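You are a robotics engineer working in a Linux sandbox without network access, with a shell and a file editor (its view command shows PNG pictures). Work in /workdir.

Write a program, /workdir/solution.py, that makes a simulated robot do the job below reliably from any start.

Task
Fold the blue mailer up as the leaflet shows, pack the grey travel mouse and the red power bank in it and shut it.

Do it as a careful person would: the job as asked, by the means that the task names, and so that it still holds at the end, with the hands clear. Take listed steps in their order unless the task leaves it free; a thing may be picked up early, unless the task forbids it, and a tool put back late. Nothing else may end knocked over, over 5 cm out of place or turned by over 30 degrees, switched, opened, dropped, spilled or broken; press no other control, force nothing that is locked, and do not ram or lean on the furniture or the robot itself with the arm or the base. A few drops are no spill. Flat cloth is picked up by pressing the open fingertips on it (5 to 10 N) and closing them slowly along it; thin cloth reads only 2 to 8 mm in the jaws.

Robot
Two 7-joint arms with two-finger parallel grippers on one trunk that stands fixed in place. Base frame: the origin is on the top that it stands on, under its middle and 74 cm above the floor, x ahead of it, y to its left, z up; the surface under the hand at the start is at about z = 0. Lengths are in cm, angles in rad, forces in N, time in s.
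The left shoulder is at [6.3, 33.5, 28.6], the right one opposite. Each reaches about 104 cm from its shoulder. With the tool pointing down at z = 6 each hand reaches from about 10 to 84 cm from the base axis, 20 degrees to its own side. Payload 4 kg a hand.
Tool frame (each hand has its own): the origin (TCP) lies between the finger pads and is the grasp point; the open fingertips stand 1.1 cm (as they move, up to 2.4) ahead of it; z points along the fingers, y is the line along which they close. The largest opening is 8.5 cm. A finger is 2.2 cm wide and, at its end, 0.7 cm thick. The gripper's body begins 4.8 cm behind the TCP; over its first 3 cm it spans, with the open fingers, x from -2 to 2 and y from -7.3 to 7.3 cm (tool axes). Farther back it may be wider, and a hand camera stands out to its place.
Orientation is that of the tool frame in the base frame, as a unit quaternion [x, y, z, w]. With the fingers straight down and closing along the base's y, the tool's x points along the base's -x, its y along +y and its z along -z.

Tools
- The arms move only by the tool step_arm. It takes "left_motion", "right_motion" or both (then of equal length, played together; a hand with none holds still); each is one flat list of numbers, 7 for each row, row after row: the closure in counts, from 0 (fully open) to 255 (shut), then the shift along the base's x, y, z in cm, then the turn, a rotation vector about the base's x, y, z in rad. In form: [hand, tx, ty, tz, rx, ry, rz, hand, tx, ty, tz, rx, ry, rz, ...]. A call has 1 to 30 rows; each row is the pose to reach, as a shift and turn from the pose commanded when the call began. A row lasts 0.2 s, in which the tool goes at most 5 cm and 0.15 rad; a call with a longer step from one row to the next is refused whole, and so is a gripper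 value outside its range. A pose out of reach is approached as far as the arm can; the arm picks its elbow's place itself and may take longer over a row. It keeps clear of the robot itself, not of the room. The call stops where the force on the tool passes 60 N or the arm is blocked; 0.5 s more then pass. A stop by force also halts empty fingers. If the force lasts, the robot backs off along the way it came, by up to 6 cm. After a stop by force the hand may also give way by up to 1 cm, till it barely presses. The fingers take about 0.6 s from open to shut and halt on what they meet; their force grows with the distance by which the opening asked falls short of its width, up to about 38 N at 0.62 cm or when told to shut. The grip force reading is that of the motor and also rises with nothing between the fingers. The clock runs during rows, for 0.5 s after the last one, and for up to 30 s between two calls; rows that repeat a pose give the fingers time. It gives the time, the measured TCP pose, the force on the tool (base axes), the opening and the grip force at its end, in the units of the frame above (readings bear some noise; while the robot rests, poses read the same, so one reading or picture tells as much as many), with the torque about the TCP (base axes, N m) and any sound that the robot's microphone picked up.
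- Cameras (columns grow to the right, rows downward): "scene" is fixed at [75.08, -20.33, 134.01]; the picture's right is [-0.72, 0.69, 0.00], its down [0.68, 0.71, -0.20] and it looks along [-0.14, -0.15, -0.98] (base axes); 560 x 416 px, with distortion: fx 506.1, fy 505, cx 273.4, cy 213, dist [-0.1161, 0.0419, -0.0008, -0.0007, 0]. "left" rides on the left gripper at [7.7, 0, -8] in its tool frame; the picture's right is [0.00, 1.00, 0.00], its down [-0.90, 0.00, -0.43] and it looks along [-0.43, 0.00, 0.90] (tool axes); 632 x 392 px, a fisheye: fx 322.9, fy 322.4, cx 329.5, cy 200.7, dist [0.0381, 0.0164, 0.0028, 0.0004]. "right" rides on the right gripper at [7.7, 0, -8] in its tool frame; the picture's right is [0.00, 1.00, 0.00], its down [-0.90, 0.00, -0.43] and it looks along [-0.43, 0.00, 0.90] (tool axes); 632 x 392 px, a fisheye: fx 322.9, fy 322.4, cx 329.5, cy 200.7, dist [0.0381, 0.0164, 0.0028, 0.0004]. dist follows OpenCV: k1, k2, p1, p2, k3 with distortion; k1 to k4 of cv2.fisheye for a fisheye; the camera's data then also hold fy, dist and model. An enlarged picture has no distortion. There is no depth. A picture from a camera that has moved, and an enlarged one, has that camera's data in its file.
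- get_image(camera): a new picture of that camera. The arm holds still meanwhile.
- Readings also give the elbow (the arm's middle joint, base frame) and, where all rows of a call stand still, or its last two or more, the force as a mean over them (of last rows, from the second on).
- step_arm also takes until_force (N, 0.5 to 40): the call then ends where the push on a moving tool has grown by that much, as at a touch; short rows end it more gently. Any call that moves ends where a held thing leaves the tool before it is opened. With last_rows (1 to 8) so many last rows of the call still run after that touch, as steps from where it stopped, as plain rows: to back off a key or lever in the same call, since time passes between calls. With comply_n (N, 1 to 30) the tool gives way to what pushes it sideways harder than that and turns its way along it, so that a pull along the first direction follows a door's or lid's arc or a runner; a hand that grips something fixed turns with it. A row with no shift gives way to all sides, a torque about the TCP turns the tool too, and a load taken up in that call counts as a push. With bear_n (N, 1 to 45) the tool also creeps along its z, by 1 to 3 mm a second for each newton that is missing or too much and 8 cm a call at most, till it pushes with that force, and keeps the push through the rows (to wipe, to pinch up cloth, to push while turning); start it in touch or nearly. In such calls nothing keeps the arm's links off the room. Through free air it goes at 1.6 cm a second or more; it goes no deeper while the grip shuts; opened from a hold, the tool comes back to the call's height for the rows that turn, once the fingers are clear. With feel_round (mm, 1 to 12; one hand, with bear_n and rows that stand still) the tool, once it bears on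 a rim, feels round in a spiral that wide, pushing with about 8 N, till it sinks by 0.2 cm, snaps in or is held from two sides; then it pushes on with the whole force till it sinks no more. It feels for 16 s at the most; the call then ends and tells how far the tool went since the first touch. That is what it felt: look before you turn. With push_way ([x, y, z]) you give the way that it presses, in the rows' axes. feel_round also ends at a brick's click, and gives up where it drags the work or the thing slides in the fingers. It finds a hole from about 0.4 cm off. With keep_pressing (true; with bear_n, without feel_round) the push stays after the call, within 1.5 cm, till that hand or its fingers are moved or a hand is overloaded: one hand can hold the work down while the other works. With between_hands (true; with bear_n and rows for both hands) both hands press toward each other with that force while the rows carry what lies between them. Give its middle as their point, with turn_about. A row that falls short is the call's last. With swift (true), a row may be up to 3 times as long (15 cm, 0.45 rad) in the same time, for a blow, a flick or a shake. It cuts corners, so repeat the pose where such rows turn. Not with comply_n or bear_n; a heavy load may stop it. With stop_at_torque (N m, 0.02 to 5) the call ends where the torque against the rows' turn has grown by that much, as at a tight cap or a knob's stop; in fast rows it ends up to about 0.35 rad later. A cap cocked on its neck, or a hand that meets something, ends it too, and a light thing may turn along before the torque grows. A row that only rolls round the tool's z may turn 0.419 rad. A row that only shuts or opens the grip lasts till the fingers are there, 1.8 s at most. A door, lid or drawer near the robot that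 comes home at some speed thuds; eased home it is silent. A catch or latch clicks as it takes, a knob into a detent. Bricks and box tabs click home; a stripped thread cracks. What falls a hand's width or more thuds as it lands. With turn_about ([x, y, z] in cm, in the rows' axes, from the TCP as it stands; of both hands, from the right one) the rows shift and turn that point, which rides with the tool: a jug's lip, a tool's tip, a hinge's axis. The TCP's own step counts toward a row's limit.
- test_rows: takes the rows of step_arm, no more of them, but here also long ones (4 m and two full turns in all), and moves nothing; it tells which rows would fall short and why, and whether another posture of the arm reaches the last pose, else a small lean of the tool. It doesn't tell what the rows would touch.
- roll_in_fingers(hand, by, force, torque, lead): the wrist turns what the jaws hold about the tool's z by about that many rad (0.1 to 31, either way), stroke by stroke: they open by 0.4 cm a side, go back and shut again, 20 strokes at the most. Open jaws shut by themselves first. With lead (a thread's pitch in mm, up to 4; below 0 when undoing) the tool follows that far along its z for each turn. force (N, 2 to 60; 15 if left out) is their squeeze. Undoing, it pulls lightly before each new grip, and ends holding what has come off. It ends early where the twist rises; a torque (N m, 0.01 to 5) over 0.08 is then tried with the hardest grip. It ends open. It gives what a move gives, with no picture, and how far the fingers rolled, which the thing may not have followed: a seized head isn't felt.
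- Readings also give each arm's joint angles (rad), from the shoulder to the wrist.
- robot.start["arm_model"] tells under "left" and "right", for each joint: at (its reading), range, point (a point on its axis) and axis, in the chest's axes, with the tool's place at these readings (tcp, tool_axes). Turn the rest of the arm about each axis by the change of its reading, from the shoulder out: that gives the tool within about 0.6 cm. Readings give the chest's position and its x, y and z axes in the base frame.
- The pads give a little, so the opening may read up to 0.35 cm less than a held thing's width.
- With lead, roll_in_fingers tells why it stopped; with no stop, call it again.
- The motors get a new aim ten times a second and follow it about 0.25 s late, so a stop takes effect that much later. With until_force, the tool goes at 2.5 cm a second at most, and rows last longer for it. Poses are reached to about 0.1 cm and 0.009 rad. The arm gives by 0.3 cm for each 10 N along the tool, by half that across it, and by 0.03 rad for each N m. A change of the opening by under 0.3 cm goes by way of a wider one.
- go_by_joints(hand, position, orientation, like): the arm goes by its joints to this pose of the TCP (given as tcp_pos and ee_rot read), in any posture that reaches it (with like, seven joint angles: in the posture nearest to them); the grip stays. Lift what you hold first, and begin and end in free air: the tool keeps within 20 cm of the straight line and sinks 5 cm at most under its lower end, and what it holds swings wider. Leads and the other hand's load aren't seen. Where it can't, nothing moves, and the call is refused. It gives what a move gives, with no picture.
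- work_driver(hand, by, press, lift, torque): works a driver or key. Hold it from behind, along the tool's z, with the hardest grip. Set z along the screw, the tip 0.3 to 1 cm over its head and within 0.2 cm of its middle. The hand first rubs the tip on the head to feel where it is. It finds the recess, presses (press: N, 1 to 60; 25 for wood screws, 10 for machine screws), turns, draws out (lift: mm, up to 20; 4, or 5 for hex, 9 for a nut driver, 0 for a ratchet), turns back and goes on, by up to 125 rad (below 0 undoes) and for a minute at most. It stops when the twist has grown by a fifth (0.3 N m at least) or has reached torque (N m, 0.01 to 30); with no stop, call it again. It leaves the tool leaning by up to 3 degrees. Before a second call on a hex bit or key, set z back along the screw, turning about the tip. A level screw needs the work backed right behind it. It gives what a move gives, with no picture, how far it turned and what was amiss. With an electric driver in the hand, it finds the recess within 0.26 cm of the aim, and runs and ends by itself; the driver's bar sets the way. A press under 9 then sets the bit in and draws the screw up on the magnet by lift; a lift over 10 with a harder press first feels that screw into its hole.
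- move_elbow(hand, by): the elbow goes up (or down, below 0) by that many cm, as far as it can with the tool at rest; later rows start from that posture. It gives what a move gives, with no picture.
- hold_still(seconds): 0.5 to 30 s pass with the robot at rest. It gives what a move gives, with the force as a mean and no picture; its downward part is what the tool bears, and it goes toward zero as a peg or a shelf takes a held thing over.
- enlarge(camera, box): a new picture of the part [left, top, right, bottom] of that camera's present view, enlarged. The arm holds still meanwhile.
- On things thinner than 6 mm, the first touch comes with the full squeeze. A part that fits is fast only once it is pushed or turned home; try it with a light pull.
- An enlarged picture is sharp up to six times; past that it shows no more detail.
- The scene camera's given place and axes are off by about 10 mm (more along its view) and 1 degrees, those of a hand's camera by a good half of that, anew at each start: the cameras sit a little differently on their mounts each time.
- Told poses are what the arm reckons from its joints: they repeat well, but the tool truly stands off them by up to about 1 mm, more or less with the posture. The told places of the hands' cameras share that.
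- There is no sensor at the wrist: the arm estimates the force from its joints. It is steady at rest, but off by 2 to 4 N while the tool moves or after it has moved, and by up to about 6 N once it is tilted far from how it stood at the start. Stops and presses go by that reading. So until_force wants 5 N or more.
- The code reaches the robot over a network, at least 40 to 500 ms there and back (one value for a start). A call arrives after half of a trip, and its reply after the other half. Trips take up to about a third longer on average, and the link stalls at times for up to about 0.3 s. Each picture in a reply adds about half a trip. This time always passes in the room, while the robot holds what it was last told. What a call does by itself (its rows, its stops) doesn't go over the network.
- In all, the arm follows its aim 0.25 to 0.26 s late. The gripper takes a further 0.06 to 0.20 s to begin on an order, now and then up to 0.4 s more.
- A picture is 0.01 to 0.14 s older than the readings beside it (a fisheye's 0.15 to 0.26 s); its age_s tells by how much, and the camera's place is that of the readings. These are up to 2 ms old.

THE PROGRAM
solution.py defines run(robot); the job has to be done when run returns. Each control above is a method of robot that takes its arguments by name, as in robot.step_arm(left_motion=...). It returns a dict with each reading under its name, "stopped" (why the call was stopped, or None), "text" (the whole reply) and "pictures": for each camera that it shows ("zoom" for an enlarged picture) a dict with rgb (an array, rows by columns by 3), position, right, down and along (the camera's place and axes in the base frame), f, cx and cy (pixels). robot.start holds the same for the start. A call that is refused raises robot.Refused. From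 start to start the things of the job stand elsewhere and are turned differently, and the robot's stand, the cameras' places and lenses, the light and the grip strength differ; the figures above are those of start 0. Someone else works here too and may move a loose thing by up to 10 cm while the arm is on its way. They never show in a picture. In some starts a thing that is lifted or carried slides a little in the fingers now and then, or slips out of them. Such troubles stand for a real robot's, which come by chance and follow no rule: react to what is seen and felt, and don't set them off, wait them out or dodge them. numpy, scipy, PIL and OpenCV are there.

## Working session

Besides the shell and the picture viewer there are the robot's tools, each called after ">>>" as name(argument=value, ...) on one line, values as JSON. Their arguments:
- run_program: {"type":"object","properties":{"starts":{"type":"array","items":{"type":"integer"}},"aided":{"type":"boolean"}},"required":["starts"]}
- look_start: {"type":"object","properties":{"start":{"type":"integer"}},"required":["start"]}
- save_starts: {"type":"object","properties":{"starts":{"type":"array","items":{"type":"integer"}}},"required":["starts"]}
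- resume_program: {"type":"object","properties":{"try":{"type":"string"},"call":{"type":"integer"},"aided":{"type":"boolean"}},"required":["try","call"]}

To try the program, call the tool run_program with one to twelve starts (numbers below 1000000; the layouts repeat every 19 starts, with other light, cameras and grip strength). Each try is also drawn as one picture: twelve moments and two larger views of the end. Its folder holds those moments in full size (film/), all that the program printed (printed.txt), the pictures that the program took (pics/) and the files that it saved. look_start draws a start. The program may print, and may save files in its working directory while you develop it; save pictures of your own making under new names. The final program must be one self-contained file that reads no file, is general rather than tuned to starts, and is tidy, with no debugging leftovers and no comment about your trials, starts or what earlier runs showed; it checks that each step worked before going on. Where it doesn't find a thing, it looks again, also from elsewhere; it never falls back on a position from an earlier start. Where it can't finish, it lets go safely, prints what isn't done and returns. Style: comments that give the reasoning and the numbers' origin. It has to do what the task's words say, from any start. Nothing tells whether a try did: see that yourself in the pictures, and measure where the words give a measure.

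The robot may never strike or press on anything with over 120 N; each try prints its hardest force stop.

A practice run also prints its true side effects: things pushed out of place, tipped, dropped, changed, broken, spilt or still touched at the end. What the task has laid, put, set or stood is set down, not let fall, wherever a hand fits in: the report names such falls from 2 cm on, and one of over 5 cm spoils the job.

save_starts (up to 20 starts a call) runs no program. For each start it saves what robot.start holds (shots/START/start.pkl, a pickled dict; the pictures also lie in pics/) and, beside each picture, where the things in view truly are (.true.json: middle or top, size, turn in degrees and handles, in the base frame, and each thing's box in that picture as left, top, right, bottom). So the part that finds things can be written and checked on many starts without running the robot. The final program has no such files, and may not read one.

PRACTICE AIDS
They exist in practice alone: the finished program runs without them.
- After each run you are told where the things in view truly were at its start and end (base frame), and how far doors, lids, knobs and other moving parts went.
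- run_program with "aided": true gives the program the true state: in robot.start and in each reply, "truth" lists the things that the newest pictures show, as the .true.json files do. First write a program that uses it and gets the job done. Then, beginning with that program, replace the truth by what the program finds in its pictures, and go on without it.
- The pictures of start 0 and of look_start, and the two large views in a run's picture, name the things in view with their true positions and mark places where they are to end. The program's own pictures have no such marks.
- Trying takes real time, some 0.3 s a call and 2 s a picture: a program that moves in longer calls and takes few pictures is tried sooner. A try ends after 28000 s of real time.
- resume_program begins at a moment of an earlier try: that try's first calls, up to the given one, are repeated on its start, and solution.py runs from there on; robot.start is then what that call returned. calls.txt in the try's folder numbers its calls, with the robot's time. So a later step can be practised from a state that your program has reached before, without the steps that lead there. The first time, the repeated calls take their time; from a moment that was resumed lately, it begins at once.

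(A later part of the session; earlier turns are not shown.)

```bash
cd /workdir; cat src/f_fold.py
```

```text
# ------------------------------------------------------------------------------- folding

# Creases spring back to about half of the angle that they were bent to, so each is overbent.
# With the wall in the way of its ears, 148 degrees is as far as a long wall goes.
WALL_OVERBEND, EAR_OVERBEND, TUCK_OVERBEND = 148, 165, 110

# Places for the work, as x along the table's edge, y in from it, and heading against it. Both
# arms reach them with room in their joints. In the first, the right hand gets under the lid
# from the side. In the second, the mailer's ends face the two arms.
BACK_FOLD_PLACE, WORK_PLACE = (-47, 11, -12), (-48, 15.5, -40)


def outer_face(fold, name, x, y, axes):
    """The pose in which shut fingertips (2.2 by 1.4 cm) touch a panel's outer face."""
    normal = placed(fold)[name][0][:, 2]
    depth = CARD / 2 + 1.1 * abs(normal @ axes[:, 0]) + 0.7 * abs(normal @ axes[:, 1])
    return spot(fold, name, x, y) - normal * depth, axes, 0


def pushing(name, angle, x, y, axes):
    """The same for a panel that hangs on the floor and stands at `angle`."""
    return outer_face({name: angle}, name, x, y, axes)


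def backed(pose, distance, gap=None):
    """A pose drawn back along its fingers, maybe with another opening."""
    return pose[0] - distance * pose[1][:, 2], pose[1], pose[2] if gap is None else gap


def raised(pose, height):
    return pose[0] + Z * height, pose[1], pose[2]


class Folder:
    """The steps of the leaflet. Each begins and ends with both hands clear of the mailer."""

    def __init__(self, robot):
        self.hands = Hands(robot)
        self.eyes = Eyes(robot, self.hands)
        self.move = self.hands.move
        self.box = self.table = None
        self.fold = dict.fromkeys(CREASES, 0.0)
        self.latched = set()

    # ---- looking

    def place(self, box):
        self.box = self.hands.frame = box

    def on_table(self, x, y, heading):
        return Frame(self.table.outward((x, y, 0)), self.table.yaw + heading)

    def lies_at(self, x, y, heading):
        wanted = self.on_table(x, y, heading)
        return np.linalg.norm(self.box.origin - wanted.origin) < 2.5 and abs(wrapped(self.box.yaw - wanted.yaw)) < 6

    def vantage(self, s):
        """Where a hand waits, with its camera on the mailer."""
        if self.fold['wall', 1] > 25:
            return vec(s * 19, -3, 22), leaning(32, s * X, -Y), 4
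        if s > 0:
            return vec(20, -2, 22), leaning(35, X, -X), 4
        return vec(-5, 14, 25), leaning(15, Y, -Y), 4

    def rolled_vantage(self, s, roll):
        """The vantage pose, with the camera rolled from the side away from the arm's shoulder."""
        tip, axes, _ = self.vantage(s)
        away = (tip - self.box.inward(self.hands.arms[s].shoulder)) * (1, 1, 0)
        return tip, pointing(axes[:, 2], rot(Z, roll) @ away), FULL

    def look(self, expected=None, stand_back=True):
        """Measure the mailer; `expected` holds the angles that the last step should have left."""
        expected = expected or {}
        self.fold.update(expected)
        for s in self.latched:
            self.fold.update({**UPRIGHT, ('ear', s, 1): 90, ('ear', s, -1): 90,
                              ('outer', s): 90, ('top', s): 90, ('inner', s): 90})
        known = [name for name in CREASES for s in self.latched
                 if name in UPRIGHT or name[:2] in (('ear', s), ('outer', s), ('top', s), ('inner', s))]
        for attempt in range(3 if stand_back else 1):
            if stand_back:
                self.hands.settle({s: backed(self.vantage(s), 5 * attempt) for s in ENDS})
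            views = self.eyes.all_views(self.box.outward((0, 4, 4)))
            seen = self.eyes.read_mailer(views, self.box, self.fold, set(expected) - set(known), known)
            if seen:
                self.place(seen[0])
                self.fold = seen[1]
                return
        raise Trouble('the mailer is not to be made out in the pictures')

    def survey(self):
        """Find the blank and the table's edge, and true up the cameras on the blank's outline."""
        eyes, outline = self.eyes, self.eyes.outline
        spread = np.r_[10, 10, 10, np.zeros(len(CREASES))]
        views = [eyes.view(camera, picture) for camera, picture in self.hands.now.get('pictures', {}).items()]
        views = views or [eyes.take(camera) for camera in eyes.fixes]
        state = outline.find_blank(views)
        state, tally = outline.fit(views, state, spread, eyes.fixes, calibrate=True)
        if tally[:, 1].sum() < 100:
            raise Trouble('the flat mailer is not to be seen')
        self.place(Frame(state[:2], state[2]))
        # Only views rolled against each other tell a camera's own offset from the blank's place.
        for s in ENDS:
            self.hands.travel(s, self.rolled_vantage(s, -55))
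        views += eyes.all_views(self.box.outward((0, 8, 0)), 40)
        self.move({s: [self.rolled_vantage(s, 35)] for s in ENDS}, turn=0.14)
        views += eyes.all_views(self.box.outward((0, 8, 0)), 40)
        state, tally = outline.fit(views, state, spread, eyes.fixes, calibrate=True)
        self.tally = tally
        if np.any(tally[:, 1] + 10 < 0.8 * tally[:, 0]):
            raise Trouble('the views of the flat mailer disagree')
        self.place(Frame(state[:2], state[2]))
        self.table = find_table_edge(views, self.box)
        if self.table is None:
            raise Trouble("the table's edge is not to be seen")

    # ---- holding

    def pinch_front(self, s, lean=25):
        """Take the front wall between the fingers of hand s; gives the grip's pose."""
        fold = {('wall', -1): self.fold['wall', -1]}
        wall = placed(fold)['wall', -1][0]
        grip = (spot(fold, ('wall', -1), s * 3.5, -9.25),
                pointing(wall @ rot(Z, s * lean) @ Y, wall @ (-s * X)), 0)
        self.move({s: [backed(grip, 14, 4), backed(grip, 0, 4), grip, grip]})
        if self.hands.opening(s) < 0.12:
            raise Trouble('the fingers missed the front wall')
        return grip

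    def release_front(self, s, grip):
        self.move({s: [backed(grip, 0, 4), backed(grip, 0, 4), backed(grip, 12, 4)]})

    def carry(self, pose, place):
        """Bring the mailer, which the left hand holds in `pose`, over a new place."""
        self.move({1: [pose]}, step=1, carrying=True)
        start, end = self.box, self.on_table(*place)
        self.place(end)
        try:
            self.move({1: [pose]}, step=1.5, turn=0.05, carrying=True)
            if self.hands.opening(1) < 0.12:
                raise Trouble('the mailer slipped out of the fingers')
        except Trouble:
            # It lies under the hand, wherever that has got to.
            tcp, axes = self.hands.measured(1)
            yaw = bearing((axes @ pose[1].T)[:, 0])
            self.place(Frame(tcp + axes[:, 2] * tip_ahead(0) - rot(Z, yaw) @ pose[0], yaw))
            raise

    def hold_end(self, s):
        """Hand s pinches its rolled wall. It leans to the front, out of the lid wing's way."""
        grip = (vec(s * 9.5, -2.5, 3), leaning(20, -Y, -Y), 0)
        beside = (vec(s * 16, -5, 14), leaning(20, s * X - Y, -Y), 3.5)
        self.move({s: [beside, backed(grip, 6, 3.5), backed(grip, 0, 3.5), grip, grip, backed(grip, -0.4)]})
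        if self.hands.opening(s) < 0.5:
            raise Trouble('the fingers missed the end wall')
        return [grip, backed(grip, 0, 3), backed(grip, 0, 3), backed(grip, 6, 3), beside]

    def overbend(self, s, name, x, y, axes):
        """Bend a long wall to WALL_OVERBEND. The arm gives under the load, so it is asked for more."""
        def felt():
            tip, held, _ = self.hands.pose(s, measured=True)
            return min(np.arange(100, 170, 0.5), key=lambda angle: abs(
                (pushing(name, angle, x, y, held)[0] - tip) @ placed({name: angle})[name][0][:, 2]))

        asked = WALL_OVERBEND
        for _ in range(4):
            self.move({s: [pushing(name, asked, x, y, axes)]}, step=0.5)
            short = WALL_OVERBEND - felt()
            if short < 1.5 or np.linalg.norm(self.hands.force(s)) > 28:
                break
            asked += min(1.5 * short, 8)

    # ---- step 2 of the leaflet: the long walls

    def overhang(self):
        """How far the point at which a finger gets under the front wall is beyond the table."""
        return -self.table.inward(self.box.outward((5, -11, 0)))[1]

    def at_edge(self):
        """Whether the front wall can be got at: over the edge, and within the left arm's reach."""
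        return (self.overhang() > 2.2 and self.table.inward(self.box.origin)[0] > -64
                and -3 < wrapped(self.box.yaw - self.table.yaw) < 15)

    def slide_to_edge(self):
        """No finger gets under flat card, so its front wall is pushed out over the table's edge.

        A fingertip stands behind each side flap, next to the back ear: the two steer the blank.
        """
        start = self.box
        heading = np.clip(wrapped(start.yaw - self.table.yaw), 2, 10)
        x, y, _ = self.table.inward(start.origin)
        end = self.on_table(max(x, -61), min(y, -3.5 - (rot(Z, heading) @ vec(5, -11, 0))[1]), heading)
        # Leaning toward the left arm's side, so that both reach; the tips' low edges skim the table.
        touch = {1: (vec(17.0, 6.25, 1.1 * sin(30) - 0.08), leaning(30, X, -X), 0),
                 -1: (vec(-15.9, 7.1, 0.7 * sin(15) - 0.08), leaning(15, X, -Y), 0)}
        behind = {s: (pose[0] + vec(s * 0.5, 0.9, 0), pose[1], 0) for s, pose in touch.items()}
        self.move({s: [raised(behind[s], 10), raised(behind[s], 1.5)] for s in ENDS})
        self.move({s: [behind[s]] for s in ENDS}, step=0.5)
        count = math.ceil((np.linalg.norm(end.origin - start.origin) + 0.3 * abs(wrapped(end.yaw - start.yaw))) / 0.8)
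        ways = {s: [touch[s]] for s in ENDS}
        for t in np.arange(1, count + 1) / count:
            there = Frame(start.origin + t * (end.origin - start.origin), start.yaw + t * wrapped(end.yaw - start.yaw))
            for s, (tip, axes, _) in touch.items():
                ways[s].append((start.inward(there.outward(tip)), start.axes.T @ there.axes @ axes, 0))
        self.move(ways, step=1.5)
        self.place(end)
        self.move({s: [raised(behind[s], 1), raised(behind[s], 10)] for s in ENDS})
        self.look()

    def fold_front(self):
        """The right hand holds the floor down; the left comes up under the front wall."""
        wall = ('wall', -1)
        hold = (vec(3, 3.5, -0.1), leaning(30, Y, -Y), FULL)
        low, high = (pointing(-vec(0.67, -0.74 * sin(deg), 0.74 * cos(deg)), -X) for deg in (42, 30))
        self.move({-1: [raised(hold, 4)], 1: [(vec(7, -17, 13), high, 0)]})
        self.move({-1: [hold]}, step=0.5)
        self.move({1: [(vec(5, -16, -3), low, 0)]})
        self.move({1: [(vec(5, y, z), low, 0) for y, z in ((-11.3, -2.9), (-11, 0), (-10.3, 1.5), (-9, 2.8), (-7, 3.8))]
                   + [pushing(wall, angle, 5, -10.6, high) for angle in (100, 120, 140)]}, step=0.7)
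        self.overbend(1, wall, 5, -10.6, high)
        self.move({1: [pushing(wall, angle, 5, -10.6, high) for angle in range(140, 59, -20)]
                   + [(vec(5, -13, 4), low, 0)]}, step=1.5)
        self.move({-1: [raised(hold, 12)], 1: [(vec(8, -14, 14), high, 0)]})
        self.look({wall: 80})

    def fold_back(self):
        """The left hand lifts the blank by its front wall, so that the right gets under the lid."""
        wall, hinge = ('wall', 1), vec(0, -WALL_Y, 0)
        level = leaning(80, rot(Z, 5) @ -X, -Y)
        grip = self.pinch_front(1, lean=35)

        def tipped(angle, height):
            return raised(swung(grip, hinge, X, angle), height)

        # The folded crease is soft: the grip turns by 55 degrees before the lid's end comes up.
        # 6.5 cm up, the blank passes over whatever lies flat on the table.
        self.carry(tipped(55, 6.5), BACK_FOLD_PLACE)
        self.move({-1: [(vec(-13, 25.5, 22), leaning(35, -X, -Y), 0), (vec(-12, 25.5, 10), leaning(65, -X, -Y), 0)]})
        self.move({-1: [(vec(-11, 25.5, 5.7), level, 0), (vec(-5, 25.5, 5.7), level, 0)]})
        self.move({1: [tipped(*how) for how in ((45, 3), (30, 1.5), (10, 0.5), (-13, 0))]}, step=0.7)
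        self.release_front(1, tipped(-13, 0))
        # Then it holds the right side flap down, which the lid doesn't sweep over.
        hold = (vec(14.7, 0, 0.1), leaning(50, X, -X), FULL)
        above = (vec(17, -1, 14), leaning(40, X, -X), FULL)
        self.move({1: [above, raised(hold, 5)]})
        self.move({1: [hold]}, step=0.5)
        self.move({-1: [pushing(wall, angle, -5, 25.5, level) for angle in (30, 45, 60)]
                   + [pushing(wall, angle, -4.5, 25.5, leaning(lean, -X, -Y))
                      for angle, lean in ((75, 75), (90, 70), (105, 65))]}, step=1.5)
        self.look({wall: 100}, stand_back=False)
        # The finger slides down to the wall itself, or the lid's crease would bend instead.
        steep = leaning(55, rot(Z, -30) @ -X, rot(Z, -30) @ -Y)
        self.move({-1: [pushing(wall, 118, -4, 24, steep), pushing(wall, 122, -4, 11, steep)]}, step=1.5)
        self.move({-1: [pushing(wall, angle, -4, 11, steep) for angle in (130, 140)]}, step=0.7)
        self.overbend(-1, wall, -4, 11, steep)
        self.move({-1: [pushing(wall, 140, -4, 11, steep), pushing(wall, 122, -4, 11, steep),
                        pushing(wall, 110, -6, 16, steep), (vec(-14, 11, 12), steep, 0),
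                        (vec(-22, 9, 14), steep, 0)]}, step=1.5)
        self.move({1: [raised(hold, 5), above]})
        self.look({wall: 72})

    def turn_to_arms(self):
        grip = self.pinch_front(1)
        self.carry(raised(grip, 2.5), WORK_PLACE)
        self.move({1: [grip]}, step=1)
        self.release_front(1, grip)
        self.look()

    # ---- step 3: the ears

    def fold_ears(self, s):
        """Hand s sweeps its two ears round, nearly flat onto their walls; the other holds the floor."""
        hold = (vec(-s * 4, -0.5, -0.2), leaning(28, -s * X, s * X), 4)
        above = (vec(-s * 12, -0.5, 14), hold[1], 4)
        axes = leaning(50, s * X, -Y)
        self.move({-s: [above, raised(hold, 4)], s: [(vec(s * 22, 0, 13), axes, 0)]})
        self.move({-s: [hold]}, step=0.7)
        for e in (1, -1):
            ear = ('ear', s, e)

            def at(angle):
                return outer_face({('wall', e): self.fold['wall', e], ear: angle}, ear, s * 13.2, e * 7.8, axes)

            self.move({s: [(vec(s * x, e * y, z), axes, 0) for x, y, z in ((19, 3, 9), (18, 10, 7), (13.5, 10, 2))]})
            self.move({s: [at(angle) for angle in range(0, EAR_OVERBEND + 1, 15)]}, step=1)
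            self.move({s: [at(140), at(115), at(90), (vec(s * 15, e * 3, 3), axes, 0),
                           (vec(s * 22, 0, 9), axes, 0)]}, step=1.5)
        self.move({-s: [raised(hold, 1.7), above]}, step=2)
        self.look({('ear', s, 1): 83, ('ear', s, -1): 83})

    # ---- step 4: the outer walls

    @staticmethod
    def raising(s, angles):
        """Poses that push a side flap up. The fingers stay near its end till it is steep: lower
        down, its end would catch on the knuckle and bend the inner wall the wrong way."""
        return [pushing(('outer', s), angle, s * np.interp(angle, (65, 78, 86, 92), (20.5, 19, 18, 17)), 0,
                        leaning(min(70, 25 + 1.5 * angle), s * X, -Y)) for angle in angles]

    def raise_flap(self, s):
        """The other hand tips the mailer by its front wall, so that hand s gets under its flap."""
        axes = leaning(50, s * X, -Y)
        self.move({s: [(vec(s * 26, 0, 16), axes, 0), (vec(s * 26, 0, 1.2), axes, 0)]})
        grip, far = self.pinch_front(-s), vec(-s * END_X, 0, 0)
        self.move({-s: [swung(grip, far, Y, -s * 3), swung(raised(grip, 0.7), far, Y, -s * 6)]}, step=1)
        self.move({s: [(vec(s * 20.8, 0, 1.2), axes, 0)]}, step=1.5)
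        self.move({-s: [raised(grip, -0.5)]}, step=0.7)
        self.move({s: self.raising(s, (18, 30, 45, 65, 78, 86, 92))}, step=1)
        self.move({s: self.raising(s, (78, 65, 45, 28)) + [(vec(s * 25, 0, 5), leaning(65, s * X, -Y), 0)]}, step=1.5)
        self.move({s: [(vec(s * 26, 0, 17), axes, 0)], -s: [grip]})
        self.release_front(-s, grip)
        self.look({('outer', s): 42})

    # ---- step 5: the inner walls

    def press_ears(self, s):
        """Hand s presses its two ears down. That stands both long walls up, and pins the mailer."""
        def on_ears(wall, depth):
            _, y, z = spot({('wall', 1): wall, ('ear', 1, 1): 90}, ('ear', 1, 1), 13.6, 10.93)
            return vec(s * 9.8, 0, z - depth), leaning(0, X, -s * X), 2 * (y - 0.7)

        wall = float(np.clip((self.fold['wall', 1] + self.fold['wall', -1]) / 2, 60, 85))
        self.move({s: [on_ears(wall, -11), on_ears(wall, -3), on_ears(wall, -0.6)]}, step=2)
        self.move({s: [on_ears(wall, -0.6)] * 6}, bear_n=10)
        self.move({s: [on_ears(angle, np.interp(angle, (78, 92), (0.3, 0.6)))
                       for angle in (*np.linspace(wall, 92, 5)[1:], 92)]}, step=0.5)
        self.move({s: [self.hands.pose(s)] * 6}, bear_n=20, keep_pressing=True)
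        self.look(UPRIGHT, stand_back=False)
        return [on_ears(92, -6), on_ears(92, -12)]

    def roll_wall(self, s):
        """Hand s stands its flap up and rolls the inner wall over the ears till the tabs click in."""
        def rolling(top, inner, out, lean):
            # One finger keeps the outer wall upright; the other pushes the inner wall, `out` cm
            # from its crease. Starting near the crease makes the top's crease give first.
            fold = {('outer', s): 90, ('top', s): top, ('inner', s): inner}
            finger = spot(fold, ('inner', s), s * (INNER_X + out), 0, 0)
            gap = max(1.2, (10.05 - s * finger[0]) / cos(lean))
            return finger + gap / 2 * vec(s * cos(lean), 0, -sin(lean)), leaning(lean, s * X, -Y), gap

        def astride(height, gap):
            return vec(s * (10.05 - max(gap, 1) / 2), 0, height), leaning(0, X, -Y), gap

        let_go = self.hold_end(-s) if -s in self.latched else self.press_ears(-s)
        self.move({s: [(vec(s * 26, 0, 17), leaning(50, s * X, -Y), 0), (vec(s * 25, 0, 5), leaning(65, s * X, -Y), 0)]})
        self.move({s: self.raising(s, (25, 45, 65, 78, 86))}, step=1)
        for part in (((5, 0, 1.8, 72), (30, 0, 1.8, 65)), ((60, 0, 2, 55), (85, 5, 2.8, 40)),
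                     ((95, 20, 3.3, 20), (95, 35, 4, 5), (95, 52, 5.6, 0))):
            self.move({s: [rolling(*how) for how in part]}, step=0.5)
            if self.hands.force(s)[2] > 25:
                raise Trouble('the inner wall jammed')
        # Squeezed by the tips, deep down, the tabs slide along the floor; a drag then seats them.
        clicks = self.hands.clicks
        self.move({s: [astride(1.3, gap) for gap in (3.5, 3, 2.5, 2, 1.5, 1, 0, 0, 0)]})
        if self.hands.clicks < clicks + 2:
            self.move({s: [astride(-0.9, 0)]}, step=0.3)
        self.move({s: [astride(1, 0), astride(1, 2.5), astride(1, 2.5), astride(8, 2.5)]})
        if self.hands.clicks > clicks:
            self.move({s: [astride(8, 0), astride(8, 0), astride(WALL_TOP + 0.4, 0)]})
            self.move({s: [astride(WALL_TOP - 0.8, 0)]}, step=0.3)
            self.latched.add(s)
        self.move({s: [astride(9, self.hands.gap[s]), (vec(s * 13, -3, 16), leaning(10, s * X, -Y), 2.5)]})
        self.move({-s: let_go})
        self.look({} if s in self.latched else {('outer', s): 60, ('top', s): 45, ('inner', s): 45})

    # ---- step 6: the lid's flaps

    def crease_tuck(self):
        """The left hand pinches the tuck flap from the side and turns it over."""
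        def grip(angle, gap=0):
            fold = {**UPRIGHT, 'tuck': angle}
            flap = placed(fold)['tuck'][0]
            return spot(fold, 'tuck', 5.0, 26.3), pointing(flap @ rot(Z, 8) @ -X, flap @ -Y), gap

        let_go, now = self.hold_end(-1), max(0.0, self.fold['tuck'])
        self.move({1: [backed(grip(now, 4), 15)]})
        self.move({1: [grip(now, 4), grip(now), grip(now)]})
        self.move({1: [grip(angle) for angle in np.linspace(now, TUCK_OVERBEND, 12)]}, step=1)
        self.move({1: [grip(angle) for angle in (95, 80, 65, 55)]
                   + [grip(55, 3), grip(55, 3), backed(grip(55, 3), 15)]}, step=2)
        self.move({-1: let_go})
        self.look({'tuck': 55})

    def crease_wing(self, s):
        """One open finger of hand s sweeps the wing round while the other backs the lid; then both
        press it flat. Let back slowly, it stays square to the lid."""
        wing, axes = ('wing', s), leaning(68, s * X, Z)

        def sweeping(angle, out=3.8):
            finger = spot({**UPRIGHT, wing: angle}, wing, s * (WING_X + out), 17.4, 0) + Y * 0.7 * max(0, cos(angle))
            gap = max(WALL_Y + CARD / 2 - finger[1], 0 if angle > 90 else 4.2)
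            return finger + vec(s * 0.4 * sin(angle), gap / 2, 0), axes, gap

        let_go, (tip, _, gap) = self.hold_end(-s), sweeping(0)
        self.move({s: [(vec(s * 19, 3, 15), axes, gap), (vec(s * 17, 10, 13), axes, gap), (tip + 1.5 * Y, axes, gap)]})
        self.move({s: [sweeping(angle) for angle in range(0, 166, 15)]}, step=0.7)
        self.move({s: [(sweeping(180)[0] * (1, 0, 1) + Y * 5.8, axes, 0)] * 4})
        self.move({s: [sweeping(angle, 4.2) for angle in (165, 150, 135, 120, 110, 100, 95, 90, 85, 80)]}, step=0.5)
        tip, _, gap = sweeping(80)
        self.move({s: [backed((tip - 0.5 * Y, axes, gap + 1), 12)]})
        self.move({-s: let_go})
        self.look({wing: 90})

    # ---- step 7: the lid

    def shut_lid(self):
        """A fingertip of the right hand leads the tuck flap in behind the front wall, and the lid
        and its wings follow. The left hand stands behind the box, so that it can't slide away."""
        def leading(lid, tuck, lean=0, gap=6.5, behind=0.0):
            # At first the flap meets the fingertip's outer edge, later its pad's, 0.7 cm farther in.
            edge = 0.7 if lid + tuck < 90 else 0
            finger = spot({**UPRIGHT, 'lid': lid, 'tuck': tuck}, 'tuck', 0, TUCK_Y + 2.9 + edge, 0)
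            finger += Y * (behind + edge)
            return finger + vec(0, cos(lean), sin(lean)) * gap / 2, leaning(lean, -Y, -X), gap

        def pressing(lid, gap, lean=0):
            finger = spot({**UPRIGHT, 'lid': lid}, 'lid', 0, TUCK_Y - 5, 0)
            return finger - vec(0, cos(lean), sin(lean)) * gap / 2, leaning(lean, -Y, -X), gap

        # Leaning like this, both fingertips are level with the back wall and the lid clears the hand.
        axes = pointing(vec(-0.54, -0.54, -0.64), vec(-0.35, 0.84, -0.41))
        stop = [(vec(14, 8, 30), axes, 5), (vec(10, 14, 25), axes, 5), (vec(0, 11, 3.6), axes, 5), (vec(0, 7.2, 3.6), axes, 5)]
        self.hands.travel(1, stop[0], 30)
        self.move({1: stop[1:]})
        start = leading(0, 45)
        self.move({-1: [(vec(-16, 2, 27), start[1], start[2]), raised(start, 4), raised(start, 0.5)]})
        self.move({-1: [leading(*how) for how in ((0, 50), (0, 65), (5, 75), (12, 78), (20, 82), (33, 92))]}, step=0.7)
        self.move({-1: [leading(43, 105, 5, 6, 0.3)]
                   + [leading(lid, tuck, 10, 5.5, 0.7) for lid, tuck in ((52, 122), (60, 118), (67, 113))]
                   + [pressing(70, 5.2, 8), pressing(73, 6.5), pressing(80, 7), pressing(86, 7)]}, step=0.5)
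        self.move({-1: [pressing(96, 7)]}, step=0.3)
        self.move({-1: [raised(pressing(90, 7), 6)]}, step=1)
        self.move({1: [stop[2], stop[1]], -1: [(vec(-12, -2, 22), start[1], 7)]})
        self.look({'lid': 90, 'tuck': 90})
```

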